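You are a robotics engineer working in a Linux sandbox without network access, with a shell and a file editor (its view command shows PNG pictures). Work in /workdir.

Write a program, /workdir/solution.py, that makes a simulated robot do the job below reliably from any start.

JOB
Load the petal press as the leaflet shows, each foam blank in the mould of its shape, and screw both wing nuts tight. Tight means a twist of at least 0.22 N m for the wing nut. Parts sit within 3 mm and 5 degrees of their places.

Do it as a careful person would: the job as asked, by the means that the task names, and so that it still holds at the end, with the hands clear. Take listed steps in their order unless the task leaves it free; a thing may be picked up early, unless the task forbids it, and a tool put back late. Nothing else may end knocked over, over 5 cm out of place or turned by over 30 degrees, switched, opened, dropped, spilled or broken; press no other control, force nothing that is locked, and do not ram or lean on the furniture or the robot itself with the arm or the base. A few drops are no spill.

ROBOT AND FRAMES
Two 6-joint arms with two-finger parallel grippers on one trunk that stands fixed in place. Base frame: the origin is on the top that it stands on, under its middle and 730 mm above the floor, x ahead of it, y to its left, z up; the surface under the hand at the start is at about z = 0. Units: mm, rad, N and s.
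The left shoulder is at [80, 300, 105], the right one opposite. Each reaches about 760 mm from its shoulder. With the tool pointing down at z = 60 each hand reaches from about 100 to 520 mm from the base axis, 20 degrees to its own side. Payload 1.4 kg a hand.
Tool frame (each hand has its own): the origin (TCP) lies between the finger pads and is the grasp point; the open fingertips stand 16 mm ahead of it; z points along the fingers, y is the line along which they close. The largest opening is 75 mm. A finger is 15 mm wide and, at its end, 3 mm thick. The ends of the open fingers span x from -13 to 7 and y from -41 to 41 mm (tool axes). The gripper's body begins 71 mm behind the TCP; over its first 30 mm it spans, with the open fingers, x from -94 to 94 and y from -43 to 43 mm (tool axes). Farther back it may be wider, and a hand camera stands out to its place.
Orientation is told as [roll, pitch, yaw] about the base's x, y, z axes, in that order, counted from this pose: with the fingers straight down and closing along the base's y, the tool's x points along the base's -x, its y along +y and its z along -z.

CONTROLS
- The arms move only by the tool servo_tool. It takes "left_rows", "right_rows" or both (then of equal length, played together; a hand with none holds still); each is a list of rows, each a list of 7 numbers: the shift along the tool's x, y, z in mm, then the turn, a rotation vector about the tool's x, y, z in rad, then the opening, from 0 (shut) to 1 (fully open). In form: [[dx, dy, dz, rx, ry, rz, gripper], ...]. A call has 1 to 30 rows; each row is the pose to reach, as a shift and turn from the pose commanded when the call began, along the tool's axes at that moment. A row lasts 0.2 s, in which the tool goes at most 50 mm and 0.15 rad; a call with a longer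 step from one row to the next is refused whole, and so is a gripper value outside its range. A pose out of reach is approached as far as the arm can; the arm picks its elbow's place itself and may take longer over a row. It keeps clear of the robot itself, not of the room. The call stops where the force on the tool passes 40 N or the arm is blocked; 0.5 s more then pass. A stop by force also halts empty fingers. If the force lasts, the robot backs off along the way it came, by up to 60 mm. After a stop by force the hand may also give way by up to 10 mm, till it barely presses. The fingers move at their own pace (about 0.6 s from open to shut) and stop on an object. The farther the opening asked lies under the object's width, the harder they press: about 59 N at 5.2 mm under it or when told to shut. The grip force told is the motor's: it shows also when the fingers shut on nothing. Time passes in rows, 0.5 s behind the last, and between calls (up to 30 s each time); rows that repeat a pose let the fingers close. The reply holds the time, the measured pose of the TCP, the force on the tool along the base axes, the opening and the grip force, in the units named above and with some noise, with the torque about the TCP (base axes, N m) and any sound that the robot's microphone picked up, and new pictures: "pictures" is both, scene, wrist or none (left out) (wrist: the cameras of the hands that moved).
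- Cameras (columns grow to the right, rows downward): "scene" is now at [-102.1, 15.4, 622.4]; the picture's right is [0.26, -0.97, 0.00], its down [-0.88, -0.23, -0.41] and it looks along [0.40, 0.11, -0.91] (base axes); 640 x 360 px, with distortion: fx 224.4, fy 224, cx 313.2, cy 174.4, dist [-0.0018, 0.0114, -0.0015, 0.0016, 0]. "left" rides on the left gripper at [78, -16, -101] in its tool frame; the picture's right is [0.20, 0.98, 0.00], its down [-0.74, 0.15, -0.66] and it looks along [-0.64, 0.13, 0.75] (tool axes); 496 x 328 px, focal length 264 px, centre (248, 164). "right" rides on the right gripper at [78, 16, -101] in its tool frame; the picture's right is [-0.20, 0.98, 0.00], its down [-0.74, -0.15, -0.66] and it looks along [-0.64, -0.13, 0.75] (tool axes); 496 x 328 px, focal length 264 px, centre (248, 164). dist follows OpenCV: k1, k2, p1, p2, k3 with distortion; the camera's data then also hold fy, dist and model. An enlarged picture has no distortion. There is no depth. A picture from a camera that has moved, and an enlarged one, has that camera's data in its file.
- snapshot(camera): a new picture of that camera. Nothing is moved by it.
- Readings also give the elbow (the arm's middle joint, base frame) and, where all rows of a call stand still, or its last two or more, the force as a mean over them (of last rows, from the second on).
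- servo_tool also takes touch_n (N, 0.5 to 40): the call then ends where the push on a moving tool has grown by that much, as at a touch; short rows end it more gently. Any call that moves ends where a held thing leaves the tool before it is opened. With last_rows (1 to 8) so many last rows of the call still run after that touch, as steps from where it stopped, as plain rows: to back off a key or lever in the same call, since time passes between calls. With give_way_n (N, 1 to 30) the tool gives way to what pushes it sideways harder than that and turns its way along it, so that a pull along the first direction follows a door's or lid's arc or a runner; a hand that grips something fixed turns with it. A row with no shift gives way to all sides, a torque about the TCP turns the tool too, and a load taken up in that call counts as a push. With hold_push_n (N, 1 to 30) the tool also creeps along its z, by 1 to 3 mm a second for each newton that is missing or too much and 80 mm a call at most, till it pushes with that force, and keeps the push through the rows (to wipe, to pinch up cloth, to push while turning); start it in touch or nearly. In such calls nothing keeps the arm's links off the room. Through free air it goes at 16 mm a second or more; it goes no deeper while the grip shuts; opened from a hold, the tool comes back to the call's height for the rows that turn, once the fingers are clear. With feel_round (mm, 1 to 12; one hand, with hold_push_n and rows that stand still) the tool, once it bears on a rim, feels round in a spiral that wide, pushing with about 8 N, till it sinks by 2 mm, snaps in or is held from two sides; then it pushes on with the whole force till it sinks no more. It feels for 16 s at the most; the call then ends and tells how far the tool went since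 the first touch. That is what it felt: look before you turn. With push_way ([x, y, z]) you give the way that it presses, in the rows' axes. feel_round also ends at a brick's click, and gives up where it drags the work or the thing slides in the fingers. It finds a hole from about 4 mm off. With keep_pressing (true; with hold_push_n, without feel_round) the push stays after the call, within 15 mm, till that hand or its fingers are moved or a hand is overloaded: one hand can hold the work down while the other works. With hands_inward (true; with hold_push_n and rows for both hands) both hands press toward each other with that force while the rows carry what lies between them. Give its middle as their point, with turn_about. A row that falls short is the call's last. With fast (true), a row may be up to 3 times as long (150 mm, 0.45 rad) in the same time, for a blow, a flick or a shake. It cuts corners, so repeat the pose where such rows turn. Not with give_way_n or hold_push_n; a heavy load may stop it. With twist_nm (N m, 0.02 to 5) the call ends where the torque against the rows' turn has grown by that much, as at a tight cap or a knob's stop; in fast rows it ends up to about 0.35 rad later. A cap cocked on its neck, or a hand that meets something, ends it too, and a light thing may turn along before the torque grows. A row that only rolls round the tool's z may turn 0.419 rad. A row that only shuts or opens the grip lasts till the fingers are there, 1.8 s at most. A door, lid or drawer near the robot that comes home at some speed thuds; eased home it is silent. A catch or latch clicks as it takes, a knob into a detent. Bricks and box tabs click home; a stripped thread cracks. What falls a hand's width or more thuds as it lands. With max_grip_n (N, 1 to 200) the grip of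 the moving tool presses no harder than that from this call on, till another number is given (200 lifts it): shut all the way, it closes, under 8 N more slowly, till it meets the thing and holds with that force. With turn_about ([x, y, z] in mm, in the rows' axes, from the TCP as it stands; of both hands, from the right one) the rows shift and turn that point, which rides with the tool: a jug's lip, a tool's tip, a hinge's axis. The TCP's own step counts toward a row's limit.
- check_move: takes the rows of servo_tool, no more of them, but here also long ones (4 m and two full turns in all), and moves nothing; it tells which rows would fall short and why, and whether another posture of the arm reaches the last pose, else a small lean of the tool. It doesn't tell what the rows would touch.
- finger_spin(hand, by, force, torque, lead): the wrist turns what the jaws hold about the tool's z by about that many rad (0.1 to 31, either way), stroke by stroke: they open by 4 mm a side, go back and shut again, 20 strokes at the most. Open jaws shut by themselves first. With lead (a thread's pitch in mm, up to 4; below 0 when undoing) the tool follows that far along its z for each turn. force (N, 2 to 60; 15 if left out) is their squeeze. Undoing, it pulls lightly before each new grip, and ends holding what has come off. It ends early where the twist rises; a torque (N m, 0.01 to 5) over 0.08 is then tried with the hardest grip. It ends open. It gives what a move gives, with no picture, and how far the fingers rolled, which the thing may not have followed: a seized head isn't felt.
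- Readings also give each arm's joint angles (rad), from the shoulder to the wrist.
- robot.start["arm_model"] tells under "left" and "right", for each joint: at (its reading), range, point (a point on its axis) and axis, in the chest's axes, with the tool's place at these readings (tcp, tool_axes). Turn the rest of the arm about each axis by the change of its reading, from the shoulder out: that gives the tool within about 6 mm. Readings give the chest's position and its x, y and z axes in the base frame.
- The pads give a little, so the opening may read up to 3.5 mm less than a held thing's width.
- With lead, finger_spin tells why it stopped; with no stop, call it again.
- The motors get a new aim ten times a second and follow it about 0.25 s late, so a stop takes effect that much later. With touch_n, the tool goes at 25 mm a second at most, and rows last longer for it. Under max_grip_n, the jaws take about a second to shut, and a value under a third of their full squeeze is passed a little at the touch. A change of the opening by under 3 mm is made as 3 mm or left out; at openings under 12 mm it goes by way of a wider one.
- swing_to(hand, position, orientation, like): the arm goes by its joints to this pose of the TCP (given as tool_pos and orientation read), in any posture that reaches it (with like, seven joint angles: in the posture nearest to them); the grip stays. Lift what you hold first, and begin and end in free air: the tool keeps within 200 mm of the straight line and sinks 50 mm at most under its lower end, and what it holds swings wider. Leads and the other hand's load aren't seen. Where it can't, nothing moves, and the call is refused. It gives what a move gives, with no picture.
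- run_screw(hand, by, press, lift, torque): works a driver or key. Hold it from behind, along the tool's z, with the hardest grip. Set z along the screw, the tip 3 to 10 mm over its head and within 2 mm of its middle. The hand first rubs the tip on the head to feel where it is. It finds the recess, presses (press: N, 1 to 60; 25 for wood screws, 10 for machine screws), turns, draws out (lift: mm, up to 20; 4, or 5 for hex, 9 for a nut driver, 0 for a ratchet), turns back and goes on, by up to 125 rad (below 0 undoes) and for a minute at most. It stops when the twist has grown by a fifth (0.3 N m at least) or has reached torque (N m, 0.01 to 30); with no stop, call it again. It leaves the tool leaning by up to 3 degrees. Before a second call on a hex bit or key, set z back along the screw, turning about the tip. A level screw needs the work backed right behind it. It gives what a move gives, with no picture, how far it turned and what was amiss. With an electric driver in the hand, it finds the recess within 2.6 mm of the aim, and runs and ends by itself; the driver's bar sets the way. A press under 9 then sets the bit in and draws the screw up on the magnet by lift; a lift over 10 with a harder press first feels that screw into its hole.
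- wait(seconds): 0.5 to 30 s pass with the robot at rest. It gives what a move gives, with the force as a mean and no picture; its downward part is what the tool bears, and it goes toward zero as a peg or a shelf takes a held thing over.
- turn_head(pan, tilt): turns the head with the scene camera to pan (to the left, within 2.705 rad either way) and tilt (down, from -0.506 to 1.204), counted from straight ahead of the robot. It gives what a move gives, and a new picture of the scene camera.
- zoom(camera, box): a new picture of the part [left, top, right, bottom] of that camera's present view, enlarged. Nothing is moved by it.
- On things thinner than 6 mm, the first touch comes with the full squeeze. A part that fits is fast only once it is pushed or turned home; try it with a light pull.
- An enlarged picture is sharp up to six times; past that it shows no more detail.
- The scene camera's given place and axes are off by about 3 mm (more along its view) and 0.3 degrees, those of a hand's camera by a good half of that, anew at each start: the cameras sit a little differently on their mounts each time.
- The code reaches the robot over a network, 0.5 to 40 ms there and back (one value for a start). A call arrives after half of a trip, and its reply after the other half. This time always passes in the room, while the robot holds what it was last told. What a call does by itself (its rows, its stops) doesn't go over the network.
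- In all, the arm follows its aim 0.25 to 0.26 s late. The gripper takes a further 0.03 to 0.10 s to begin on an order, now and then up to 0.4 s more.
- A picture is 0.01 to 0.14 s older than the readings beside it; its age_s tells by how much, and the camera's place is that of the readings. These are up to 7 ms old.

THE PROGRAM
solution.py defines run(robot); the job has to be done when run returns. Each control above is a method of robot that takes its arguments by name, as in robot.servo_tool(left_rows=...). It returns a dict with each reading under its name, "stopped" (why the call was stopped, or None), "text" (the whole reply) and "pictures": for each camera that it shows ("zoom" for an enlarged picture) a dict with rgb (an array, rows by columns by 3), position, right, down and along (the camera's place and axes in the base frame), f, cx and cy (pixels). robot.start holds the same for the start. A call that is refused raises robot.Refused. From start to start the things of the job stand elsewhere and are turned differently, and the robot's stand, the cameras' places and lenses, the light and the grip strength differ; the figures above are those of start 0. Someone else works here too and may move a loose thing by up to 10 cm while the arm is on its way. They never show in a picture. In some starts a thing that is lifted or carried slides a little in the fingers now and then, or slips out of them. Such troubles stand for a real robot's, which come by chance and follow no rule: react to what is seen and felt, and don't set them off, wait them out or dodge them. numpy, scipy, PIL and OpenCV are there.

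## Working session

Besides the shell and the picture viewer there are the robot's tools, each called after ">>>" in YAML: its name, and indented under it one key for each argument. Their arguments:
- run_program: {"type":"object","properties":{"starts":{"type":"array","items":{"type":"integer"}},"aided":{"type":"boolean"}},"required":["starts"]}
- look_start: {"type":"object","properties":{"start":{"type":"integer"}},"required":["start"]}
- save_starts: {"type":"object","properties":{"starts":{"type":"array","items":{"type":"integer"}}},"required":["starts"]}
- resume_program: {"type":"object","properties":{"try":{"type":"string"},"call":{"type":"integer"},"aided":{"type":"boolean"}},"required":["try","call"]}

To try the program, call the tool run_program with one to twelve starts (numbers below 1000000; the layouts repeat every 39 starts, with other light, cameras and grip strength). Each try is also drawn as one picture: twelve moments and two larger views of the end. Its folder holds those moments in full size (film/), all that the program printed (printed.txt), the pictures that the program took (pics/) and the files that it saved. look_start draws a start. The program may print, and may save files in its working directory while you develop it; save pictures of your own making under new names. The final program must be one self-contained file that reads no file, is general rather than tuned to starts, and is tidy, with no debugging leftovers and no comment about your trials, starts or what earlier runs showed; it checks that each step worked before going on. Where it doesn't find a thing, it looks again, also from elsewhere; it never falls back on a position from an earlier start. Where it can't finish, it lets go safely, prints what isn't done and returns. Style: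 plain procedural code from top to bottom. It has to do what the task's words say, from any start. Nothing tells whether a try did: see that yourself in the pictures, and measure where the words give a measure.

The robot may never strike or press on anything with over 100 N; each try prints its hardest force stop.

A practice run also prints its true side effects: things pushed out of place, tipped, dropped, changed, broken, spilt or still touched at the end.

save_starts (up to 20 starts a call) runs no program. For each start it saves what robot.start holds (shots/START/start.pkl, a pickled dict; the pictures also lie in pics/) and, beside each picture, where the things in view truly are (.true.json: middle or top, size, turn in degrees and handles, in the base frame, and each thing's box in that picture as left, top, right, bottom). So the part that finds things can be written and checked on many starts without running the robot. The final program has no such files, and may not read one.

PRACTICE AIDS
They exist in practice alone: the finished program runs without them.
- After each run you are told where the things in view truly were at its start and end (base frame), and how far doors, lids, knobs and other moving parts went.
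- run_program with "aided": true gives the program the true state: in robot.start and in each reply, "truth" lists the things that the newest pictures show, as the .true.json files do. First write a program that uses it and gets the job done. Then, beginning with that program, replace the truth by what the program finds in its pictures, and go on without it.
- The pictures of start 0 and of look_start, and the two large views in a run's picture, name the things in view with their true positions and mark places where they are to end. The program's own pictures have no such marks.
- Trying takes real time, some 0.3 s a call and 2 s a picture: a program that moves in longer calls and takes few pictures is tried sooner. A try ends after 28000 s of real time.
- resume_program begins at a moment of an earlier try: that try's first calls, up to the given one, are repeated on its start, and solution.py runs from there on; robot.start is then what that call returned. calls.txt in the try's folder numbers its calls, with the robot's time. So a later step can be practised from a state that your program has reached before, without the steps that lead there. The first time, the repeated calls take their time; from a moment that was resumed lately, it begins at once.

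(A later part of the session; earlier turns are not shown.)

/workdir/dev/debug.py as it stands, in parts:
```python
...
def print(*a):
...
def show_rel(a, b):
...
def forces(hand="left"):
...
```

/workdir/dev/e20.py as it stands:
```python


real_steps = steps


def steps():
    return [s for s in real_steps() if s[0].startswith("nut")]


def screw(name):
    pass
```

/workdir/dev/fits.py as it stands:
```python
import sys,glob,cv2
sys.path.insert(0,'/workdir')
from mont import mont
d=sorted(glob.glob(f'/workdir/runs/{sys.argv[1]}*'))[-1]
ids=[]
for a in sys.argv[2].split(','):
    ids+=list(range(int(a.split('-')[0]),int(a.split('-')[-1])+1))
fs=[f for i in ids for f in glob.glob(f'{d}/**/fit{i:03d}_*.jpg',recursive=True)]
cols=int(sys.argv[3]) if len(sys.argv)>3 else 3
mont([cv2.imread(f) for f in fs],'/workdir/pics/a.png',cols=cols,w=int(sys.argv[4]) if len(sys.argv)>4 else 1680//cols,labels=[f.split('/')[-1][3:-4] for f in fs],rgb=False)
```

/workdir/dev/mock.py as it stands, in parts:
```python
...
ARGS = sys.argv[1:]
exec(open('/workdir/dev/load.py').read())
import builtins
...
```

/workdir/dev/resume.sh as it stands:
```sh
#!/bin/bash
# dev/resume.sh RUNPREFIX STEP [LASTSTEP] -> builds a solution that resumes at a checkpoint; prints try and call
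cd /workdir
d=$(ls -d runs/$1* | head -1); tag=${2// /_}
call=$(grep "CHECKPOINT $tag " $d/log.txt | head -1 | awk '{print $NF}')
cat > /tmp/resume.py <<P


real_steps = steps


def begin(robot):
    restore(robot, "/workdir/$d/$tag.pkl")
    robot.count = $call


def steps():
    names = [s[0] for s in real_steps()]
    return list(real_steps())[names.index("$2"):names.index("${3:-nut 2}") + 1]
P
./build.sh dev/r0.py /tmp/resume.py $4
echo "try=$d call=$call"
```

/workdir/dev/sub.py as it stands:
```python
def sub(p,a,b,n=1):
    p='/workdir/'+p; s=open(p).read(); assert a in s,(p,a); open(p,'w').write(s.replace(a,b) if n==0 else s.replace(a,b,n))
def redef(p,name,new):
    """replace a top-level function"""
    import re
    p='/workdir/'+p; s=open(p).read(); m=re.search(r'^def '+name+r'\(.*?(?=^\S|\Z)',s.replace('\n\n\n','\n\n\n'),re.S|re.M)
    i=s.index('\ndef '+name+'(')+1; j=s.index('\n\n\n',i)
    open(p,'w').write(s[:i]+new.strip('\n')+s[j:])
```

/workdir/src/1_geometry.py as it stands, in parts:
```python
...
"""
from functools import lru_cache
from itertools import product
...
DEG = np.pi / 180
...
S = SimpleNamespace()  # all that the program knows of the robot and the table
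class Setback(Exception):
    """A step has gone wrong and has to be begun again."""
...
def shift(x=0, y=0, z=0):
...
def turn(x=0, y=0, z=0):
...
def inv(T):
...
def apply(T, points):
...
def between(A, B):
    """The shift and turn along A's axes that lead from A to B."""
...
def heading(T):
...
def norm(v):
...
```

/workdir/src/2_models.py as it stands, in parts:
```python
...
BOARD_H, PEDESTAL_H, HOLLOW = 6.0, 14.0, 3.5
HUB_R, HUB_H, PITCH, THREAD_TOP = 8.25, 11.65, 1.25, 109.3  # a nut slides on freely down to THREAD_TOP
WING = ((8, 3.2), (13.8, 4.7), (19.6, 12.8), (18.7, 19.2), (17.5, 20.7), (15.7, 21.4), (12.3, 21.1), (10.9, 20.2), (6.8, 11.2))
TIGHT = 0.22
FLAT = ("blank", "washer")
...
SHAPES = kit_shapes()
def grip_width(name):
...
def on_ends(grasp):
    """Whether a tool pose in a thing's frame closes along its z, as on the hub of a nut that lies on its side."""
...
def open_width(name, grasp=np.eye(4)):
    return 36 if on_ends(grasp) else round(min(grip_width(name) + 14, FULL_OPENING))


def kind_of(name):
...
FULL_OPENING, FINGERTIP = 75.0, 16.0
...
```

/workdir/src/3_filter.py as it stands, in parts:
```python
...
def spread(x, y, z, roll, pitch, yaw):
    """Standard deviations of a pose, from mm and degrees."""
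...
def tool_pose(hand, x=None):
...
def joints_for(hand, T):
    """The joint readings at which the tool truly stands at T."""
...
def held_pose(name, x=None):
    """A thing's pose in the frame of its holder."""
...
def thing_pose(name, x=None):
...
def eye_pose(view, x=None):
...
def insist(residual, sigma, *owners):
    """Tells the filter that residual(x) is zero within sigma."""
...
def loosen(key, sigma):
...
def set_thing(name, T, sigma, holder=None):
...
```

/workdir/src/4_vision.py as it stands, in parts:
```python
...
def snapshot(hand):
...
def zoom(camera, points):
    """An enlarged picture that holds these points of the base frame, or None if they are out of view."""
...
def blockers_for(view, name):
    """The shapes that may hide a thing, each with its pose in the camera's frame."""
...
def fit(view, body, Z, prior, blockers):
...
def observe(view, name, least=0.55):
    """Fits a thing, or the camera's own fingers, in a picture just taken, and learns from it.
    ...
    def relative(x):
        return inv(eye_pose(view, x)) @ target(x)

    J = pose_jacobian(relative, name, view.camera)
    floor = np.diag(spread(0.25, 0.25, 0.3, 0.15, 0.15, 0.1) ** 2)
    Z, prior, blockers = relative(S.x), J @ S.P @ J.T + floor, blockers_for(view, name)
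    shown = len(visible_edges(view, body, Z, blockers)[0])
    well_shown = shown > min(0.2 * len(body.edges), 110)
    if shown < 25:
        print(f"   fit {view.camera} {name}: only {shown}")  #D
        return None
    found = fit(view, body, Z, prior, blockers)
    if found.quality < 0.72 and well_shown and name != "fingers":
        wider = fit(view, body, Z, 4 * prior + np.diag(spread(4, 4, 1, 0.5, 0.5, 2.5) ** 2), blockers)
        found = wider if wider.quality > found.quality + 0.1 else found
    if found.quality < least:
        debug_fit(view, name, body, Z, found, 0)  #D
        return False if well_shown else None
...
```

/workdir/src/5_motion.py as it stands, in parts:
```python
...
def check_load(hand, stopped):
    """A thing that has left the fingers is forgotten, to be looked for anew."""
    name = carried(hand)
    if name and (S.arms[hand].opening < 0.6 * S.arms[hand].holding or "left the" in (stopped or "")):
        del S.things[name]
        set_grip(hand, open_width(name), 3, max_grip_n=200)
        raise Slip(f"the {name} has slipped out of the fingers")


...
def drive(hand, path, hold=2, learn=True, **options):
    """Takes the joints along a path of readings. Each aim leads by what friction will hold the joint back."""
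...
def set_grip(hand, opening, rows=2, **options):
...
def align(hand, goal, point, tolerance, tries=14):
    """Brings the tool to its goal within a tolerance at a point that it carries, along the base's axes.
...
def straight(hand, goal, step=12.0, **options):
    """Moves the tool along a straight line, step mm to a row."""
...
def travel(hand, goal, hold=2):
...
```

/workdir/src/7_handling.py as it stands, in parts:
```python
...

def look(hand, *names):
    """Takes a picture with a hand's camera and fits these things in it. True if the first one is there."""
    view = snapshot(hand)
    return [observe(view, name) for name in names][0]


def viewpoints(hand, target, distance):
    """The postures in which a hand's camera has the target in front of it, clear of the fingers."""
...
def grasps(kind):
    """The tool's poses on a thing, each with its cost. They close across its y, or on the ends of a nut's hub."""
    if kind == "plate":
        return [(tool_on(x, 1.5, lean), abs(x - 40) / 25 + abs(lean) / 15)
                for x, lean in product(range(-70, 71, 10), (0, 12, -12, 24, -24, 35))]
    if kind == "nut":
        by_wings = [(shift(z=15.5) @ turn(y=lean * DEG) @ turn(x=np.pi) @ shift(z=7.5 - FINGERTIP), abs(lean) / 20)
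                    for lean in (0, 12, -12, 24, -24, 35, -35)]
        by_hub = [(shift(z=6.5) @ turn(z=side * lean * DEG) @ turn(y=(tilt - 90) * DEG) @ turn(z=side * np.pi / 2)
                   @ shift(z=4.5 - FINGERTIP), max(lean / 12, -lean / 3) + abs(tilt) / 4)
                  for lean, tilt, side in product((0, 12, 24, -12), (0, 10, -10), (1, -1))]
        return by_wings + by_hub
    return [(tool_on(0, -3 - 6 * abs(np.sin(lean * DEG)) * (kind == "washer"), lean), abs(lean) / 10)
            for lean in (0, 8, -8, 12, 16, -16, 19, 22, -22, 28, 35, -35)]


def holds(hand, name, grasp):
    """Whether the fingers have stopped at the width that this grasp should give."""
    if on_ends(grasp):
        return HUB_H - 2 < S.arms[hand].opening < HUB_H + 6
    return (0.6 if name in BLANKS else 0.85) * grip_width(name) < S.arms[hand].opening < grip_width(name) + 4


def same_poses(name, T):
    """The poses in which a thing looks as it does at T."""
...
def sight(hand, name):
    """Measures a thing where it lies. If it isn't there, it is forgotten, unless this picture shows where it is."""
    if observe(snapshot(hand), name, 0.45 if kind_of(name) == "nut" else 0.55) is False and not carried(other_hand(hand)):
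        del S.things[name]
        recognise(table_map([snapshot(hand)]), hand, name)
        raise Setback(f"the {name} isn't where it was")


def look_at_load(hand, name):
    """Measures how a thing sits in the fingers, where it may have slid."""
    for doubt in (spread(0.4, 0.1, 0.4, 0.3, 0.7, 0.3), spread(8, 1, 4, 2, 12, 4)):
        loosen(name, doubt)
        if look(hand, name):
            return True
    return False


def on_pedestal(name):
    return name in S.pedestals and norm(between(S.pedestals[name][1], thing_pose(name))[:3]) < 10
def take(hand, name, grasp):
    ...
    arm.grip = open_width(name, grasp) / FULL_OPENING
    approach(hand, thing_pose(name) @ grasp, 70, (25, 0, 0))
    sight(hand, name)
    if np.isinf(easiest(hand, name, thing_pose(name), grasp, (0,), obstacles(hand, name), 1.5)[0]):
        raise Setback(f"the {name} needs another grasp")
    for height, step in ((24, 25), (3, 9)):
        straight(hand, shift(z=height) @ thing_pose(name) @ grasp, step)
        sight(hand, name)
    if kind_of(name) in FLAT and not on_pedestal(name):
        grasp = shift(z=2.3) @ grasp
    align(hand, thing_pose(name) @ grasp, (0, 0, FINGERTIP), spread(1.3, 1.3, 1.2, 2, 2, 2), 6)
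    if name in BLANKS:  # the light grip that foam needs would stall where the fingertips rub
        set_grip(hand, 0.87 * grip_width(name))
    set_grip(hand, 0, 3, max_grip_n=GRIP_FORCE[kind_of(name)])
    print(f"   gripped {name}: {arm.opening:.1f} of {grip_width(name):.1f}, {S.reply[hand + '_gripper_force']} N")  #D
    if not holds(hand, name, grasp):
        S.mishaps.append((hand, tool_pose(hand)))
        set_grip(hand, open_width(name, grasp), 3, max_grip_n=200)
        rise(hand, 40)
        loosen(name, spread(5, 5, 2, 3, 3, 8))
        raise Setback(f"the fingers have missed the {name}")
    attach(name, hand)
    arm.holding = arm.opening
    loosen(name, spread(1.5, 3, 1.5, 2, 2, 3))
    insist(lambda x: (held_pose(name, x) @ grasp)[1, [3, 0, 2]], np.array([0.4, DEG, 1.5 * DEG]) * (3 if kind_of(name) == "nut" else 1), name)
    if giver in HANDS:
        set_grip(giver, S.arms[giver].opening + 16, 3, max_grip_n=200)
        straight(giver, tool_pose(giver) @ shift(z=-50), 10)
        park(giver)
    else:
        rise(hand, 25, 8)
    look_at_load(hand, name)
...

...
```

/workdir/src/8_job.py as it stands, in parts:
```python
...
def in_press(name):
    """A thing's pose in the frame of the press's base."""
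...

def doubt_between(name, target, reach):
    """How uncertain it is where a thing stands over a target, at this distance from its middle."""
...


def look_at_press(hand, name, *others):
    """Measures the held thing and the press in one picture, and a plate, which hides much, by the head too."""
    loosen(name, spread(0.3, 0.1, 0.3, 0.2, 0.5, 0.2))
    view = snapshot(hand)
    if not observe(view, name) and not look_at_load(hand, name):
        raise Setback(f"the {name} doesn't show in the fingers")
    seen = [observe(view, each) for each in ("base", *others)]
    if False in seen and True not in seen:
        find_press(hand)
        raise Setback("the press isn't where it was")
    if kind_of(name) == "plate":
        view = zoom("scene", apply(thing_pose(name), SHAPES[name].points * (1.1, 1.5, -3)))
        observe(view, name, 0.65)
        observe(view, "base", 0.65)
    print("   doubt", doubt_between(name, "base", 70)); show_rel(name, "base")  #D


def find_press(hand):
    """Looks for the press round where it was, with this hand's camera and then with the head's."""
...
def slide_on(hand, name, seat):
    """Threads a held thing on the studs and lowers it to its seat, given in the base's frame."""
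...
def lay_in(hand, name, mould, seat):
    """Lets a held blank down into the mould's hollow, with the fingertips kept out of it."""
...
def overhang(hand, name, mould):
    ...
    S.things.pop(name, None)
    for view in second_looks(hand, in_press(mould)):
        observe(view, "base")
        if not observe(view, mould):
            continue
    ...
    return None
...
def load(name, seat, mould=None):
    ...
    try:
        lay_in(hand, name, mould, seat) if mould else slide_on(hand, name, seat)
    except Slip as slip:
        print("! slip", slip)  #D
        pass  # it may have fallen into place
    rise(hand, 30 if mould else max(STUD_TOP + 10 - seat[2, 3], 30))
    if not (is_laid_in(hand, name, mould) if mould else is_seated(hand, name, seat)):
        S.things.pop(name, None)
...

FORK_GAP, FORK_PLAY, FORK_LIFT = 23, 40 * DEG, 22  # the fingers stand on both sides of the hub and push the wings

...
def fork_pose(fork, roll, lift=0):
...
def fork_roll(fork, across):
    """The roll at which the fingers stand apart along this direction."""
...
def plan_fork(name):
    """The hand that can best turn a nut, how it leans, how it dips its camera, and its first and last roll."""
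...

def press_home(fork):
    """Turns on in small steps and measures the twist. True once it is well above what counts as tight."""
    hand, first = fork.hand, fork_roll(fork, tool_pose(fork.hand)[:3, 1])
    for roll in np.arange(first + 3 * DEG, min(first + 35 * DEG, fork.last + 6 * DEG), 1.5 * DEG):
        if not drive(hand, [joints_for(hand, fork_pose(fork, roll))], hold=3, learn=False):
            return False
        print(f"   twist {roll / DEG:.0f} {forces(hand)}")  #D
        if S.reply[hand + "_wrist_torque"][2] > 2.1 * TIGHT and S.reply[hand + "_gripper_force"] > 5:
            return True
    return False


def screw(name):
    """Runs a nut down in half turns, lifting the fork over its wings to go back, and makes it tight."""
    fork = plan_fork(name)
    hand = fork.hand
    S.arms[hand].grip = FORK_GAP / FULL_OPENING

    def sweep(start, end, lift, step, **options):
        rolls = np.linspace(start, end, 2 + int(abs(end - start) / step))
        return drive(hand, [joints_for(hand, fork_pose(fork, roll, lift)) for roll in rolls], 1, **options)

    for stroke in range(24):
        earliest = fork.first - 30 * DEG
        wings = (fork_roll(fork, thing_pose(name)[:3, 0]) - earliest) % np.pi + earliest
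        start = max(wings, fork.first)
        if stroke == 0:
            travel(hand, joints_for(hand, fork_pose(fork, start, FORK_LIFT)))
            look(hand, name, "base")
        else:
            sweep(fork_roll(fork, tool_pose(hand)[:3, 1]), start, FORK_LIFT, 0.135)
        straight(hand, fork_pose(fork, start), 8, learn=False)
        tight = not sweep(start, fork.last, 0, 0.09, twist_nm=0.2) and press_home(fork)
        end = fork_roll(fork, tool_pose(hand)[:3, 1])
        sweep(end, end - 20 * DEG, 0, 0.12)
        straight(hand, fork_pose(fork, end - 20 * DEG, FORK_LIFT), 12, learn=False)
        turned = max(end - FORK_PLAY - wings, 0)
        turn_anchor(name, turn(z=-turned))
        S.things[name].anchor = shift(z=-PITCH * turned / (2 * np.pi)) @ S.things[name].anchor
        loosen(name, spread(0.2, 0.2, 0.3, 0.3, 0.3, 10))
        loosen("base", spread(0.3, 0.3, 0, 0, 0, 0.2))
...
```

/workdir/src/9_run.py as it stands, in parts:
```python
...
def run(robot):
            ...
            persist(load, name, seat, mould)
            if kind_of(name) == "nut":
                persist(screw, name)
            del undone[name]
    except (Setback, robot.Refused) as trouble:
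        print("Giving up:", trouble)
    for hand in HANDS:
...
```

```bash
cd /workdir && cat > /tmp/ed1.py <<'E'
import sys; sys.path.insert(0,'/workdir/dev')
from sub import sub, redef
sub('src/2_models.py','return 36 if on_ends(grasp)','return 46 if on_ends(grasp)')
sub('src/7_handling.py','@ shift(z=4.5 - FINGERTIP), max(lean','@ shift(z=3.5 - FINGERTIP), max(lean')
sub('src/4_vision.py','    if shown < 25:\n','    if shown < 16:\n')
redef('src/7_handling.py','holds','''
def holds(hand, name, grasp):
    """Whether the fingers have stopped at the width that this grasp should give."""
    if on_ends(grasp):
        return HUB_H - 2 < S.arms[hand].opening < HUB_H + 6
    least = {"plate": 0.85, "blank": 0.6, "washer": 0.85, "nut": 0.94}[kind_of(name)]
    return least * grip_width(name) < S.arms[hand].opening < grip_width(name) + 4
''')
sub('src/7_handling.py','''def look(hand, *names):
    """Takes a picture with a hand's camera and fits these things in it. True if the first one is there."""
    view = snapshot(hand)
''','''def picture_of(hand, name):
    """A picture from a hand's camera, enlarged round the thing if that is small."""
    small = kind_of(name) in ("nut", "washer")
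    return small and zoom(hand, apply(thing_pose(name), 2.2 * SHAPES[name].points - (0, 0, 15))) or snapshot(hand)


def look(hand, *names):
    """Takes a picture with a hand's camera and fits these things in it. True if the first one is there."""
    view = picture_of(hand, names[0])
''')
sub('src/7_handling.py','observe(snapshot(hand), name, 0.45','observe(picture_of(hand, name), name, 0.45')
redef('src/7_handling.py','look_at_load','''
def look_at_load(hand, name):
    """Measures how a thing sits in the fingers, where it may have slid."""
    slid = spread(3, 2, 3, 15, 15, 15) if kind_of(name) == "nut" else spread(8, 1, 4, 2, 12, 4)
    for doubt in (spread(0.4, 0.1, 0.4, 0.3, 0.7, 0.3), slid):
        loosen(name, doubt)
        if look(hand, name):
            return True
    return False
''')
sub('src/7_handling.py','''    if kind_of(name) in FLAT and not on_pedestal(name):
        grasp = shift(z=2.3) @ grasp
    align(hand, thing_pose(name) @ grasp, (0, 0, FINGERTIP), spread(1.3, 1.3, 1.2, 2, 2, 2), 6)
''','''    fallen = kind_of(name) in FLAT and not on_pedestal(name)
    for lift in (2.3,) if fallen else (0, 2.5):  # fingertips that rub on what bears the thing hold the arm back
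        if align(hand, shift(z=lift) @ thing_pose(name) @ grasp, (0, 0, FINGERTIP), spread(1.3, 1.3, 1.2, 2, 2, 2), 5) < 1.7:
            break
''')
sub('src/7_handling.py','''    insist(lambda x: (held_pose(name, x) @ grasp)[1, [3, 0, 2]], np.array([0.4, DEG, 1.5 * DEG]) * (3 if kind_of(name) == "nut" else 1), name)
''','''    if kind_of(name) == "nut":
        loosen(name, spread(0, 0, 0, 7, 3, 3))
    else:
        insist(lambda x: (held_pose(name, x) @ grasp)[1, [3, 0, 2]], (0.4, DEG, 1.5 * DEG), name)
''')
sub('src/8_job.py','''    view = snapshot(hand)
    if not observe(view, name) and not look_at_load(hand, name):
        raise Setback(f"the {name} doesn't show in the fingers")
''','''    view = picture_of(hand, name)
    if not observe(view, name) and not look_at_load(hand, name):
        raise Setback(f"the {name} doesn't show in the fingers")
''')
E
python3 /tmp/ed1.py && ./build.sh dev/r0.py dev/e20.py
```

```text
2098 solution.py
```

```bash
cd /workdir && cat > /tmp/ed2.py <<'E'
import sys; sys.path.insert(0,'/workdir/dev')
from sub import sub, redef
redef('src/7_handling.py','picture_of','''
def close_up(hand, name):
    """An enlarged picture of a small thing from a hand's camera; None for a larger thing."""
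    if kind_of(name) in ("nut", "washer"):
        return zoom(hand, apply(thing_pose(name), 2.2 * SHAPES[name].points - (0, 0, 15)))
    return None
''')
sub('src/7_handling.py','view = picture_of(hand, names[0])','view = close_up(hand, names[0]) or snapshot(hand)')
sub('src/7_handling.py','observe(picture_of(hand, name), name, 0.45','observe(close_up(hand, name) or snapshot(hand), name, 0.45')
redef('src/8_job.py','look_at_press','''
def look_at_press(hand, name, *others):
    """Measures the held thing and the press together. A plate hides much from the hand, so the head looks too."""
    loosen(name, spread(0.3, 0.1, 0.3, 0.2, 0.5, 0.2))
    view, close = snapshot(hand), close_up(hand, name)
    if not observe(close or view, name) and not look_at_load(hand, name):
        raise Setback(f"the {name} doesn't show in the fingers")
    seen = [observe(view, each) for each in ("base", *others)]
    if False in seen and True not in seen:
        find_press(hand)
        raise Setback("the press isn't where it was")
    if kind_of(name) == "plate":
        close = zoom("scene", apply(thing_pose(name), SHAPES[name].points * (1.1, 1.5, -3)))
        observe(close, name, 0.65)
    observe(close, "base", 0.65)
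    show_rel(name, "base")  #D
''')
s=open('/workdir/src/8_job.py').read()
i=s.index('def doubt_between'); j=s.index('def look_at_press')
s=s[:i]+s[j:]
i=s.index('def press_home')
s=s[:i]+'''def press_home(fork):
    """Narrows the fork, turns on in small steps and measures the twist, at the wrist and by how it spreads the fingers.
    True once it is well above what counts as tight."""
    hand, first, firm = fork.hand, fork_roll(fork, tool_pose(fork.hand)[:3, 1]), 0
    set_grip(hand, FORK_GAP - 3)
    for roll in np.arange(first, min(first + 35 * DEG, fork.last + 6 * DEG), 1.5 * DEG):
        if not drive(hand, [joints_for(hand, fork_pose(fork, roll))], hold=3, learn=False):
            return False
        print(f"   twist {roll / DEG:.0f} {forces(hand)}")  #D
        twist, spreading = S.reply[hand + "_wrist_torque"][2], S.reply[hand + "_gripper_force"]
        firm += twist > 2.6 * TIGHT and spreading > 8 or twist > 1.9 * TIGHT and spreading > 26
        if firm == 2:
            return True
    return False


def screw(name):
    """Runs a nut down in half turns, lifting the fork over its wings to go back, and makes it tight."""
    fork = plan_fork(name)
    hand = fork.hand

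    def sweep(start, end, lift, step, **options):
        rolls = np.linspace(start, end, 2 + int(abs(end - start) / step))
        return drive(hand, [joints_for(hand, fork_pose(fork, roll, lift)) for roll in rolls], 1, **options)

    def roll_at_wings():
        earliest = fork.first - 30 * DEG
        return max((fork_roll(fork, thing_pose(name)[:3, 0]) - earliest) % np.pi + earliest, fork.first)

    S.arms[hand].grip = FORK_GAP / FULL_OPENING
    travel(hand, joints_for(hand, fork_pose(fork, roll_at_wings(), FORK_LIFT)))
    for _ in range(24):
        if not shows_on_stud(hand, name, in_press(name)):
            raise Setback(f"the {name} doesn't show on its stud")
        start, low = roll_at_wings(), in_press(name)[2, 3] < NUT_SEAT + 2
        print(f"   stroke start {start / DEG:.0f} z {in_press(name)[2, 3]:.1f}")  #D
        sweep(fork_roll(fork, tool_pose(hand)[:3, 1]), start, FORK_LIFT, 0.135)
        straight(hand, fork_pose(fork, start), 8, learn=False)
        free = sweep(start, fork.last, 0, 0.09, twist_nm=0.2) and S.reply[hand + "_gripper_force"] < 12
        tight = not free and low and press_home(fork)
        end = fork_roll(fork, tool_pose(hand)[:3, 1])
        S.arms[hand].grip = FORK_GAP / FULL_OPENING
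        sweep(end, end - 20 * DEG, 0, 0.12)
        straight(hand, fork_pose(fork, end - 20 * DEG, FORK_LIFT), 12, learn=False)
        print(f"   stroke end {end / DEG:.0f} free {free} tight {tight}")  #D
        if tight:
            return
        S.things[name].anchor = shift(z=-min(PITCH / 2, in_press(name)[2, 3] - NUT_SEAT)) @ S.things[name].anchor
    raise Setback(f"the {name} doesn't get tight")


'''
open('/workdir/src/8_job.py','w').write(s)
E
python3 /tmp/ed2.py; grep -n "def is_seated" -B10 -A14 src/8_job.py
```

```text
102-
103-
104-def second_looks(hand, seat):
105-    """Pictures of a seat in the press: from where the hand is, and then from elsewhere."""
106-    yield snapshot(hand)
107-    for q in viewpoints(hand, (thing_pose("base") @ seat)[:3, 3], 210)[::-5][:2]:
108-        travel(hand, q, hold=3)
109-        yield snapshot(hand)
110-
111-
112:def is_seated(hand, name, seat):
113-    """Whether a thing shows on the studs at its seat."""
114-    for view in second_looks(hand, seat):
115-        set_thing(name, seat, spread(0.7, 0.7, 3, 1, 1, 10 if kind_of(name) == "nut" else 0.5), "base")
116-        if observe(view, "base") is False:
117-            find_press(hand)
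118-        elif observe(view, name) and (show_rel(name, "base") or True) and norm(between(seat, in_press(name))[:3]) < 4:
119-            seat = shift(*seat[:3, 3]) @ turn(z=heading(in_press(name)))
120-            set_thing(name, seat, spread(0.6, 0.6, 0.5, 0.1, 0.1, 3 if kind_of(name) == "nut" else 0.5), "base")
121-            return True
122-    return False
123-
124-
125-def blank_shows(view, name, mould, margin):
126-    """Points of the mould's top, in its frame, on a ring that far outside the blank's place, and their colours."""
```

```bash
cd /workdir && cat > /tmp/ed3.py <<'E'
import sys; sys.path.insert(0,'/workdir/dev')
from sub import sub, redef
redef('src/8_job.py','second_looks','''
def second_looks(hand, seat):
    """Stops for a look at a seat in the press: where the hand is, and then elsewhere."""
    yield
    for q in viewpoints(hand, (thing_pose("base") @ seat)[:3, 3], 210)[::-5][:2]:
        travel(hand, q, hold=3)
        yield
''')
redef('src/8_job.py','is_seated','''
def shows_at(hand, name, seat, leeway):
    """Whether a thing shows on the studs at its seat, give or take a leeway in height. A nut may stand at any turn."""
    nut = kind_of(name) == "nut"
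    sigma = spread(0.7, 0.7, leeway, 1, 1, 10 if nut else 0.5)
    set_thing(name, seat, sigma, "base")
    view = close_up(hand, name) or snapshot(hand)
    if observe(view, "base") is False and not find_press(hand):
        return False
    if nut:
        press, blockers = inv(eye_pose(view)) @ thing_pose("base"), blockers_for(view, name)
        seat = max((seat @ turn(z=yaw * DEG) for yaw in range(0, 180, 30)),
                   key=lambda T: fit(view, SHAPES[name], press @ T, np.diag(sigma ** 2 + (1, 1, 1, 0, 0, 0)), blockers).merit)
        set_thing(name, seat, sigma, "base")
    if not observe(view, name) or norm(between(seat, in_press(name))[:3]) > 4:
        return False
    show_rel(name, "base")  #D
    height = np.clip(in_press(name)[2, 3], NUT_SEAT, THREAD_TOP) if nut else seat[2, 3]
    seat = shift(*seat[:2, 3], height) @ turn(z=heading(in_press(name)))
    set_thing(name, seat, spread(0.6, 0.6, 0.5, 0.1, 0.1, 3 if nut else 0.5), "base")
    return True


def is_seated(hand, name, seat, leeway=3.0):
    return any(shows_at(hand, name, seat, leeway) for _ in second_looks(hand, seat))
''')
sub('src/8_job.py','''    for view in second_looks(hand, in_press(mould)):
''','''    for _ in second_looks(hand, in_press(mould)):
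        view = snapshot(hand)
''')
sub('src/2_models.py','''HUB_R, HUB_H, PITCH, THREAD_TOP = 8.25, 11.65, 1.25, 109.3  # a nut slides on freely down to THREAD_TOP
''','''HUB_R, HUB_H, PITCH = 8.25, 11.65, 1.25
THREAD_TOP, NUT_SEAT = 109.3, 102.0  # a nut slides on freely down to the first and is screwed down to the second
''')
sub('src/8_job.py','FORK_GAP, FORK_PLAY, FORK_LIFT = 23, 40 * DEG, 22','FORK_GAP, FORK_LIFT = 23, 22')
sub('src/8_job.py','''    S.arms[hand].grip = FORK_GAP / FULL_OPENING
    travel(hand, joints_for(hand, fork_pose(fork, roll_at_wings(), FORK_LIFT)))
    for _ in range(24):
        if not shows_on_stud(hand, name, in_press(name)):
            raise Setback(f"the {name} doesn't show on its stud")
        start, low = roll_at_wings(), in_press(name)[2, 3] < NUT_SEAT + 2
''','''    S.arms[hand].grip = FORK_GAP / FULL_OPENING
    travel(hand, joints_for(hand, fork_pose(fork, roll_at_wings(), FORK_LIFT)))
    seat = in_press(name)
    for _ in range(24):
        if not shows_at(hand, name, seat, 0.6):
            if not is_seated(hand, name, seat):
                raise Setback(f"the {name} doesn't show on its stud")
            travel(hand, joints_for(hand, fork_pose(fork, roll_at_wings(), FORK_LIFT)))
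        start, low = roll_at_wings(), in_press(name)[2, 3] < NUT_SEAT + 3
''')
sub('src/8_job.py','twist_nm=0.2) and','twist_nm=0.16 if low else 0.2) and')
sub('src/8_job.py','''        S.things[name].anchor = shift(z=-min(PITCH / 2, in_press(name)[2, 3] - NUT_SEAT)) @ S.things[name].anchor
''','''        seat = shift(z=-PITCH / 2 * free) @ in_press(name)
''')
sub('src/8_job.py','''    try:
        lay_in(hand, name, mould, seat) if mould else slide_on(hand, name, seat)
    except Slip as slip:
        print("! slip", slip)  #D
        pass  # it may have fallen into place
''','''    with suppress(Slip):  # it may have fallen into place
        lay_in(hand, name, mould, seat) if mould else slide_on(hand, name, seat)
''')
sub('src/1_geometry.py','from functools','from contextlib import suppress\nfrom functools')
sub('src/5_motion.py','''        del S.things[name]
        set_grip(hand, open_width(name), 3, max_grip_n=200)
''','''        print("! slip", name, tool_pose(hand)[:3, 3])  #D
        del S.things[name]
        set_grip(hand, open_width(name), 3, max_grip_n=200)
''')
E
python3 /tmp/ed3.py; cat > dev/e22.py <<'E'


real_steps = steps


def steps():
    return [s for s in real_steps() if s[0].startswith("nut")]
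E
dev/resume.sh 042_start41 "nut 1"
```

```text
2113 solution.py
try=runs/042_start41 call=520
```

>>> resume_program:
  try: "runs/042_start41"
  call: 520
  aided: true

```text
start 41: the program ran to its end; ended at 1961 s after 546 calls; force stops 0; side effects: none; picture: runs/044_start41/film.png
truly, at the start (base frame, mm): press base middle [385.0, 252.0, 59.0], turned -48.0 degrees; petal mould middle [354.0, 649.0, 12.0], turned -55.0 degrees; leaf blank middle [351.0, 458.0, 16.0], turned -89.0 degrees; mould cover middle [506.0, -91.0, 12.0], turned 158.0 degrees; petal mould middle [502.0, 634.0, 12.0], turned -60.0 degrees; lily blank middle [456.0, 460.0, 16.0], turned -89.0 degrees; mould cover middle [375.0, -107.0, 12.0], turned -90.0 degrees; petal mould middle [149.0, 598.0, 10.0], turned 67.0 degrees; mould cover middle [270.0, -107.0, 12.0], turned -90.0 degrees; clamp bar middle [440.0, 67.0, 13.0], turned 16.0 degrees; washer middle [315.0, 85.0, 15.0], turned 90.0 degrees; washer middle [315.0, 23.0, 15.0], turned 90.0 degrees; wing nut middle [118.0, 12.0, 9.0], turned 3.0 degrees; wing nut middle [242.0, 94.0, 15.0], turned -13.0 degrees; leaflet middle [643.0, 245.0, 133.0], turned -90.0 degrees; parts board middle [375.0, -45.0, 7.0], turned -90.0 degrees
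truly, at the end (base frame, mm): press base middle [385.0, 253.0, 59.0], turned -53.0 degrees; petal mould middle [384.0, 254.0, 20.0], turned -53.0 degrees; mould cover middle [385.0, 254.0, 32.0], turned 127.0 degrees; petal mould middle [385.0, 254.0, 44.0], turned 127.0 degrees; mould cover middle [384.0, 253.0, 56.0], turned -53.0 degrees; petal mould middle [385.0, 254.0, 68.0], turned -53.0 degrees; mould cover middle [384.0, 254.0, 79.0], turned -53.0 degrees; clamp bar middle [385.0, 253.0, 92.0], turned -53.0 degrees; washer middle [427.0, 198.0, 100.0], turned -83.0 degrees; washer middle [343.0, 309.0, 100.0], turned -61.0 degrees; wing nut middle [343.0, 309.0, 112.0], turned 129.0 degrees; wing nut middle [427.0, 197.0, 112.0], turned 44.0 degrees
! setback: the nut 1 isn't where it was
! setback: the nut 1 doesn't get tight
Not done: the bar in the press, the blue mould in the press, the blue cover in the press, the leaf in the press, the orange mould in the press, the orange cover in the press, the lily in the press, the teal mould in the press, the teal cover in the press, the tulip in the press, the washer 1 in the press, the washer 2 in the press
```

```bash
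cd /workdir && grep -v '^     try' runs/044_start41/log.txt | grep -v -E 'twist|travel' | cut -c1-150 | head -150
```

```text
CHECKPOINT nut_1 time 689.2 call 520
STEP nut 1
   plan nut 1: 7 ways from 0.7, direct inf, relay inf
   way right [ 12.5    0.    -6.5  -69.28 -69.28  69.28]
   fit#249 right nut 1: q=0.36 n=136 chi=0.0 d=[-1.72 -0.92  0.6  -0.1  -0.15  0.22]
   candidate nut 1 0.73 [238.  92.] 0
   candidate nut 1 0.65 [126.  10.] 0
   nut overlap 0.80
   fit#250 right nut 1: q=0.74 n=133 chi=1.2 d=[-2.34  1.34  0.51 -4.02  2.42 -0.45]
! setback: the nut 1 isn't where it was
   plan nut 1: 7 ways from 0.7, direct inf, relay inf
   way right [ 12.5    0.    -6.5  -69.28 -69.28  69.28]
   fit#251 right nut 1: q=0.73 n=136 chi=0.3 d=[ 0.62 -0.14 -0.45  0.18 -0.03  0.07]
   fit#252 right nut 1: q=0.59 n=136 chi=5.7 d=[ 1.69  1.   -0.12  0.01  0.02 -0.06]
   fit#253 right nut 1: q=0.60 n=136 chi=0.8 d=[ 0.9  -0.33  0.2  -0.05 -0.03  0.19]
   align 4 [-6.15  2.46  2.58  0.27  0.23  0.35]
   align 4 [-6.21  4.06  2.52  0.62  0.9   0.14]
   gripped nut 1: 10.2 of 39.2, 28.1 N
   fit#254 right nut 1: q=0.67 n=109 chi=1.3 d=[ 0.87 -1.1  -1.63 -1.69  1.41 -0.61]
   held [-7.7  -6.57  1.2  -1.7   1.73  0.71]
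   plan nut 1: 7 ways from 0.7, direct inf, relay inf
   meeting 4.71640859790683 (array([349.18,  26.26, 165.42]), array([0.1 , 0.6 , 0.79]), array([ -1.77,   0.  , -23.81,  -0.  ,  12.  ,   0.  ]))
   fit#255 right nut 1: q=0.63 n=105 chi=0.5 d=[ 0.03 -0.08 -0.26 -0.21 -0.63 -0.06]
   fit#256 left nut 1: q=0.82 n=121 chi=1.5 d=[ 1.08 -1.61  0.45  0.04 -0.09  0.43]
   fit#257 left nut 1: q=0.80 n=123 chi=1.2 d=[ 0.07  0.56  1.02  0.1   0.07 -0.07]
   fit#258 left nut 1: q=0.80 n=123 chi=0.6 d=[ 0.45  0.02  0.46  0.09  0.05 -0.05]
   align 2 [-0.15 -0.42  0.22  1.13 -0.73 -0.06]
   gripped nut 1: 38.4 of 39.2, 30.3 N
   fit#259 left nut 1: q=0.84 n=121 chi=0.7 d=[ 0.87  0.28  1.1   1.27 -0.33 -0.68]
   held [ 0.73  0.15  1.03  0.78 -1.57 -0.23]
   plan nut 1: 7 ways from 0.7, direct 0.9, relay inf
   TRUTH wing nut (433.0, 201.0, 150.0) -168.0 1
   fit#260 left nut 1: q=0.72 n=123 chi=0.2 d=[ 0.19  0.05  0.35  0.05 -0.01 -0.09]
   fit#261 left base: q=0.88 n=211 chi=2.2 d=[-0.88  1.37 -0.25  0.19  0.02 -0.07]
   fit#262 left base: q=0.91 n=126 chi=0.6 d=[ 0.07  0.11 -0.37  0.11 -0.05  0.03]
   REL nut 1 on base [-70.5   -2.05 140.86  -1.01   0.06 -30.41]
   align 3 [ 0.08  0.02 -0.46 -0.25 -0.24 -1.37]
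   TRUTH wing nut (431.0, 199.0, 132.0) -169.0 0
   fit#263 left nut 1: q=0.75 n=121 chi=0.2 d=[ 0.11 -0.09  0.2  -0.07 -0.01 -0.07]
   fit#264 left base: q=0.91 n=194 chi=9.2 d=[ 1.26 -1.02  0.18 -0.08 -0.09  0.18]
   fit#265 left base: q=0.89 n=116 chi=1.6 d=[-0.14 -0.25 -0.01 -0.01  0.01  0.15]
   REL nut 1 on base [-70.64   1.21 122.72   0.03   0.45 -31.65]
   off [ 1.21 -0.54  4.72  0.08 -0.43 -1.65]
   align 3 [ 0.   -0.04 -0.96  0.   -0.23 -1.71]
   TRUTH wing nut (431.0, 200.0, 131.0) -169.0 1
   fit#266 left nut 1: q=0.74 n=122 chi=0.1 d=[ 0.08 -0.02  0.2  -0.03  0.02 -0.04]
   fit#267 left base: q=0.91 n=195 chi=0.1 d=[ 0.13  0.1  -0.04  0.01 -0.01  0.  ]
   fit#268 left base: q=0.92 n=115 chi=0.1 d=[ 0.07  0.05 -0.1   0.01  0.01  0.03]
   REL nut 1 on base [-70.04   0.19 122.35  -0.22   0.09 -31.77]
   off [ 0.18  0.02  4.35  0.23 -0.03 -1.77]
   TRUTH wing nut (432.0, 200.0, 120.0) -169.0 0
   fit#269 left nut 1: q=0.65 n=123 chi=0.7 d=[ 0.24  0.13 -0.17  0.36 -1.4   0.14]
   fit#270 left base: q=0.92 n=192 chi=1.7 d=[ 0.46  0.41 -0.11  0.02 -0.01  0.02]
   fit#271 left base: q=0.89 n=111 chi=0.5 d=[ 0.04  0.18 -0.24  0.02 -0.02  0.04]
   REL nut 1 on base [-70.82   0.04 111.13   1.43   0.66 -31.67]
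   REL nut 1 on base [-70.82   0.04 111.13   1.43   0.66 -31.67]
   REL nut 1 on base [-70.73  -0.19 111.02   0.2    0.75 -29.44]
   fit#272 left base: q=0.91 n=129 chi=0.3 d=[ 0.31  0.63 -0.34  0.05 -0.05 -0.06]
   fit#273 left nut 1: q=0.67 n=137 chi=1.6 d=[ 0.49  0.85  0.8  -0.37 -0.27  1.26]
   REL nut 1 on base [-70.6   -0.32 110.15   0.37   0.2  -28.76]
   fork 2.2 ('left', array([ 10.,   0., -96., 112.]))
   fit left base: only 0
   fit#274 left nut 1: q=0.66 n=133 chi=0.8 d=[-0.14  0.41  0.51 -0.17  0.59 -0.17]
   REL nut 1 on base [-70.01  -0.11 109.51   0.06  -0.63 -28.95]
   stroke start -28 z 109.3
   stroke end 111 free True tight False
   fit left base: only 1
   fit#275 left nut 1: q=0.70 n=129 chi=2.7 d=[  0.63   0.33   0.41   0.09   0.52 -13.72]
   REL nut 1 on base [-69.98  -0.22 108.82   0.2   -0.55  47.3 ]
   stroke start -96 z 108.8
   stroke end 111 free True tight False
   fit left base: only 5
   fit#276 left nut 1: q=0.67 n=126 chi=0.5 d=[ 0.41  0.34  0.54 -0.02  0.14 -0.27]
   REL nut 1 on base [-69.98  -0.16 108.38   0.09  -0.18  47.01]
   stroke start -96 z 108.4
   stroke end 111 free True tight False
   fit left base: only 5
   fit#277 left nut 1: q=0.70 n=125 chi=0.7 d=[ 0.28  0.75  0.35  0.04  0.24 -0.29]
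   REL nut 1 on base [-69.86  -0.25 107.88   0.09  -0.26  46.67]
   stroke start -96 z 107.9
   stroke end 111 free True tight False
   fit left base: only 5
   fit#278 left nut 1: q=0.72 n=123 chi=0.4 d=[0.14 0.28 0.51 0.02 0.23 0.4 ]
   REL nut 1 on base [-69.93  -0.09 107.44   0.09  -0.27  47.05]
   stroke start -96 z 107.4
   stroke end 111 free True tight False
   fit left base: only 5
   fit#279 left nut 1: q=0.72 n=124 chi=0.5 d=[-0.04 -0.16  0.67  0.15  0.13 -0.18]
   REL nut 1 on base [-69.99   0.09 107.07  -0.08  -0.24  46.88]
   stroke start -96 z 107.1
   stroke end 111 free True tight False
   fit left base: only 5
   fit#280 left nut 1: q=0.68 n=125 chi=0.4 d=[-0.2   0.59  0.11  0.2   0.27 -0.24]
   REL nut 1 on base [-69.79  -0.1  106.51  -0.05  -0.3   46.61]
   stroke start -96 z 106.5
   stroke end 111 free True tight False
   fit#281 left base: q=0.69 n=21 chi=0.1 d=[ 0.03 -0.16 -0.03  0.   -0.    0.02]
   fit#282 left nut 1: q=0.69 n=123 chi=0.3 d=[0.17 0.24 0.38 0.22 0.07 1.18]
   REL nut 1 on base [-70.02  -0.15 106.04  -0.16  -0.18  47.77]
   stroke start -96 z 106.0
   stroke end 111 free True tight False
   fit#283 left base: q=0.75 n=21 chi=0.2 d=[ 0.28 -0.18 -0.12  0.02 -0.02  0.03]
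   fit#284 left nut 1: q=0.67 n=125 chi=0.2 d=[ 0.02  0.2   0.33  0.18  0.12 -0.79]
   REL nut 1 on base [-69.95  -0.06 105.55  -0.11  -0.2   46.96]
   stroke start -96 z 105.5
   stroke end 111 free True tight False
   fit#285 left base: q=0.68 n=21 chi=0.2 d=[ 0.37 -0.09 -0.14  0.02 -0.04  0.03]
   fit#286 left nut 1: q=0.69 n=124 chi=0.3 d=[-0.03  0.18  0.32  0.27  0.18  1.09]
   REL nut 1 on base [-69.94  -0.03 105.05  -0.17  -0.29  48.04]
   stroke start -96 z 105.1
   stroke end 111 free True tight False
   fit#287 left base: q=0.73 n=24 chi=0.0 d=[-0.04  0.02  0.03 -0.01  0.02 -0.01]
   fit#288 left nut 1: q=0.68 n=123 chi=0.4 d=[-0.11  0.04  0.24  0.39  0.38 -0.58]
   REL nut 1 on base [-69.95   0.06 104.54  -0.2   -0.51  47.46]
   stroke start -96 z 104.5
   stroke end 111 free True tight False
   fit#289 left base: q=0.74 n=23 chi=0.3 d=[ 0.09 -0.36 -0.08  0.01 -0.01  0.04]
   fit#290 left nut 1: q=0.64 n=124 chi=0.3 d=[0.01 0.28 0.22 0.12 0.37 1.23]
   REL nut 1 on base [-69.89  -0.11 104.     0.05  -0.4   48.68]
   stroke start -96 z 104.0
   stroke end 111 free True tight False
   fit#291 left base: q=0.71 n=23 chi=0.3 d=[ 0.36 -0.17 -0.13  0.02 -0.05  0.05]
   fit#292 left nut 1: q=0.64 n=124 chi=0.6 d=[-0.09  0.23  0.12  0.05  0.67 -1.88]
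   REL nut 1 on base [-69.85  -0.04 103.42   0.23  -0.63  46.79]
   stroke start -96 z 103.4
   stroke end 115 free False tight False
   fit#293 left base: q=0.65 n=23 chi=0.6 d=[ 0.23 -0.45 -0.16  0.02 -0.03  0.06]
   fit#294 left nut 1: q=0.66 n=126 chi=1.0 d=[ 0.09  0.7  -0.21  0.17  0.32 -1.83]
   REL nut 1 on base [-69.68  -0.35 103.24  -0.01  -0.36  44.96]
   stroke start -96 z 103.2
   STOPPED stopped in row 12 (left hand): the torque grew by the amount asked; the commanded pose is now the measured one
   STOPPED stopped in row 4 (left hand): the held thing left the tool; the commanded pose is now the measured one
   stroke end -24 free False tight False
   fit#295 left base: q=0.67 n=18 chi=0.3 d=[ 0.42  0.31 -0.15  0.03 -0.05 -0.01]
   fit#296 left nut 1: q=0.71 n=130 chi=1.1 d=[ 0.29  0.29 -0.31  0.04 -0.25 -8.08]
   REL nut 1 on base [-69.86   0.24 103.07   0.05  -0.21   6.89]
   stroke start -64 z 103.1
   stroke end 113 free True tight False
   fit#297 left base: q=0.42 n=20 chi=0.0 d=[-0.33 -0.07  0.12 -0.02  0.03 -0.02]
   fit#298 left nut 1: q=0.62 n=82 chi=18.6 d=[ 1.43  4.05  0.1  -0.79  0.09 -4.37]
   REL nut 1 on base [-69.52   1.95 102.74  -0.96   0.19   2.66]
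   stroke start -60 z 102.7
   stroke end 113 free True tight False
   fit#299 left base: q=0.42 n=19 chi=0.0 d=[-0.41 -0.33  0.1  -0.02  0.05  0.  ]
   fit#300 left nut 1: q=0.63 n=83 chi=17.1 d=[ 1.    3.99  0.36 -0.58 -0.1  -0.27]
   REL nut 1 on base [-69.55   1.89 102.48  -0.74  -0.     2.52]
   stroke start -60 z 102.5
   stroke end 113 free True tight False
   fit#301 left base: q=0.37 n=20 chi=0.0 d=[-0.45 -0.57  0.08 -0.02  0.04  0.02]
   fit#302 left nut 1: q=0.62 n=79 chi=13.2 d=[ 0.79  3.46  0.34 -0.74  0.15  0.12]
```

```bash
cd /workdir && python3 dev/fits.py 044_start41 249-257 3; grep -E 'twist|stroke end|STOPPED' runs/044_start41/log.txt | sed -n '12,60p' | cut -c1-110; grep -E '^     try|align' runs/044_start41/log.txt | head -12 | cut -c1-170
```

```text
   stroke end 111 free True tight False
   twist 110 t=1126 F=[-5.3 -0.3 -0.1] M=[0.14 0.11 0.15] w=24.1 g=30.0
   twist 111 t=1127 F=[-0.5 -3.   5.6] M=[-0.02  0.09  0.26] w=24.1 g=30.6
   twist 113 t=1128 F=[ 1.6 -3.9  5. ] M=[-0.14  0.15  0.32] w=24.1 g=29.9
   twist 114 t=1130 F=[ 2.3 -3.8  1.7] M=[-0.03  0.1   0.39] w=24.1 g=30.4
   twist 116 t=1131 F=[ 4.4 -4.2  1.6] M=[0.01 0.24 0.37] w=23.8 g=29.8
   twist 117 t=1132 F=[-3.1 -3.   4.4] M=[-0.17  0.13  0.37] w=24.1 g=29.8
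   stroke end 115 free False tight False
   STOPPED stopped in row 12 (left hand): the torque grew by the amount asked; the commanded pose is now the m
   STOPPED stopped in row 4 (left hand): the held thing left the tool; the commanded pose is now the measured 
   twist -55 t=1155 F=[ 5.9 -0.6  1.2] M=[0.09 0.06 0.1 ] w=20.1 g=3.5
   twist -54 t=1156 F=[-0.9  0.  -4. ] M=[0.06 0.07 0.24] w=20.1 g=4.1
   twist -52 t=1158 F=[-5.7  0.8  0.1] M=[ 0.01 -0.02  0.34] w=20.1 g=5.9
   twist -51 t=1159 F=[-4.5  1.4 -4. ] M=[-0.07  0.12  0.36] w=20.4 g=6.2
   twist -49 t=1160 F=[-6.5  1.6  0. ] M=[-0.12  0.03  0.36] w=20.7 g=7.9
   twist -48 t=1162 F=[ 4.  -1.1  0.2] M=[-0.05  0.15  0.4 ] w=21.1 g=9.4
   twist -46 t=1163 F=[-1.9  1.6  0.5] M=[-0.12  0.16  0.43] w=21.1 g=10.5
   twist -45 t=1164 F=[-6.8  2.1 -0.4] M=[-0.14  0.04  0.44] w=21.1 g=10.5
   twist -43 t=1165 F=[-3.6  1.5 -2.6] M=[-0.1   0.16  0.41] w=21.1 g=10.8
   twist -42 t=1167 F=[-6.2  1.3 -0.2] M=[-0.17  0.05  0.41] w=21.1 g=10.6
   twist -40 t=1168 F=[-0.5  0.7 -2.8] M=[-0.13  0.13  0.42] w=21.4 g=11.2
   twist -39 t=1169 F=[-4.   0.6 -1.3] M=[-0.06  0.15  0.44] w=21.4 g=10.8
   twist -37 t=1171 F=[-5.8  2.2  0. ] M=[-0.12  0.09  0.44] w=21.4 g=10.8
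   twist -36 t=1172 F=[ 0.1  1.3 -2.2] M=[-0.06  0.17  0.47] w=21.4 g=12.0
   twist -34 t=1173 F=[-6.3  2.2  0.1] M=[-0.16  0.06  0.46] w=21.1 g=10.1
   twist -33 t=1175 F=[ 2.8 -0.6  0. ] M=[-0.16  0.15  0.4 ] w=21.1 g=10.9
   twist -31 t=1176 F=[-5.2  1.1 -0.2] M=[-0.03  0.15  0.5 ] w=21.1 g=10.1
   twist -30 t=1177 F=[-6.5  2.9  0. ] M=[-0.13  0.02  0.46] w=21.1 g=10.3
   twist -28 t=1178 F=[1.5 0.1 0. ] M=[-0.07  0.17  0.46] w=21.1 g=10.9
   twist -27 t=1180 F=[-6.2  2.2  0.3] M=[-0.16  0.1   0.48] w=21.4 g=11.0
   twist -25 t=1181 F=[-0.3  0.4 -2.1] M=[-0.14  0.18  0.48] w=21.4 g=11.5
   twist -24 t=1182 F=[-5.5  2.  -0.2] M=[-0.04  0.04  0.48] w=21.4 g=11.3
   twist -22 t=1184 F=[ 6.7 -0.8 -0.5] M=[-0.03  0.19  0.5 ] w=21.4 g=11.2
   twist -21 t=1185 F=[-0.4  1.1 -0.7] M=[-0.15  0.18  0.54] w=21.4 g=11.5
   stroke end -24 free False tight False
   stroke end 113 free True tight False
   stroke end 113 free True tight False
   stroke end 113 free True tight False
   stroke end 113 free True tight False
   stroke end 113 free True tight False
   stroke end 113 free True tight False
   stroke end 113 free True tight False
   stroke end 113 free True tight False
   stroke end 113 free True tight False
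   stroke end 113 free True tight False
   stroke end 113 free True tight False
   stroke end 113 free True tight False
   stroke end 113 free True tight False
   stroke end 113 free True tight False
     try [-1.89  5.35  5.11  0.96  0.33  0.28] [-0.   -0.    1.59 -0.78 -0.98 -0.  ] [ 0.1  -0.07  0.81 -0.3  -0.77  0.02] [0.25 0.25 0.25 0.45 0.87 0.25]
     try [-0.71  2.33  3.34  0.38 -0.35  0.32] [-0.   -0.    0.94 -0.65 -0.36 -0.  ] [ 0.15 -0.05  0.35 -0.69 -0.2  -0.05] [0.25 0.25 0.25 0.45 0.87 0.25]
     try [-1.06  3.69  2.42  0.69 -0.6   0.5 ] [-0.    0.    0.72 -0.   -0.49 -0.  ] [ 0.18  0.16 -0.26  0.49 -0.21  0.11] [0.25 0.25 0.25 0.45 0.87 0.25]
     try [-1.87  3.51  2.9   0.41 -0.76  0.59] [-0.    0.    1.02 -0.6  -0.81  0.44] [ 0.21 -0.16  0.87 -1.12 -0.75  0.39] [0.25 0.25 0.25 0.45 0.87 0.25]
     try [-1.42  3.44  1.46  0.7  -1.57  0.43] [-0.58 -0.   -0.    0.55  0.87 -0.  ] [-0.19  0.08 -1.1   1.85  1.85  0.05] [0.25 0.25 0.25 0.45 0.87 0.25]
   align 4 [-6.15  2.46  2.58  0.27  0.23  0.35]
     try [-6.15  2.46  0.08  0.27  0.23  0.35] [-0.87 -0.   -0.   -0.   -0.   -0.3 ] [-0.37  0.04 -1.15  0.32  0.05 -0.04] [0.25 0.25 0.25 0.45 0.87 0.25]
     try [-3.63  6.18  4.64  1.04  0.14  0.12] [-0.   -0.    1.73 -0.82 -1.6  -0.  ] [ 0.3  -0.08  0.73 -0.19 -1.05 -0.03] [0.25 0.25 0.25 0.45 0.87 0.25]
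     try [-2.    3.06  3.68  0.39 -0.66  0.19] [-0.   -0.    1.21 -0.86 -0.82 -0.  ] [ 0.07  0.03  0.24 -0.22 -0.4   0.06] [0.25 0.25 0.25 0.45 0.87 0.25]
     try [-1.49  2.52  3.21  0.26 -1.04  0.21] [-0.   -0.    1.01 -0.72 -0.6  -0.  ] [ 0.07 -0.    0.3  -0.64 -0.26  0.04] [0.25 0.25 0.25 0.45 0.87 0.25]
     try [-1.11  3.61  2.39  0.56 -1.36  0.25] [-0.7  -0.   -0.    0.54  1.31 -0.  ] [-0.41  0.01 -1.    1.36  2.4  -0.06] [0.25 0.25 0.25 0.45 0.87 0.25]
   align 4 [-6.21  4.06  2.52  0.62  0.9   0.14]
```

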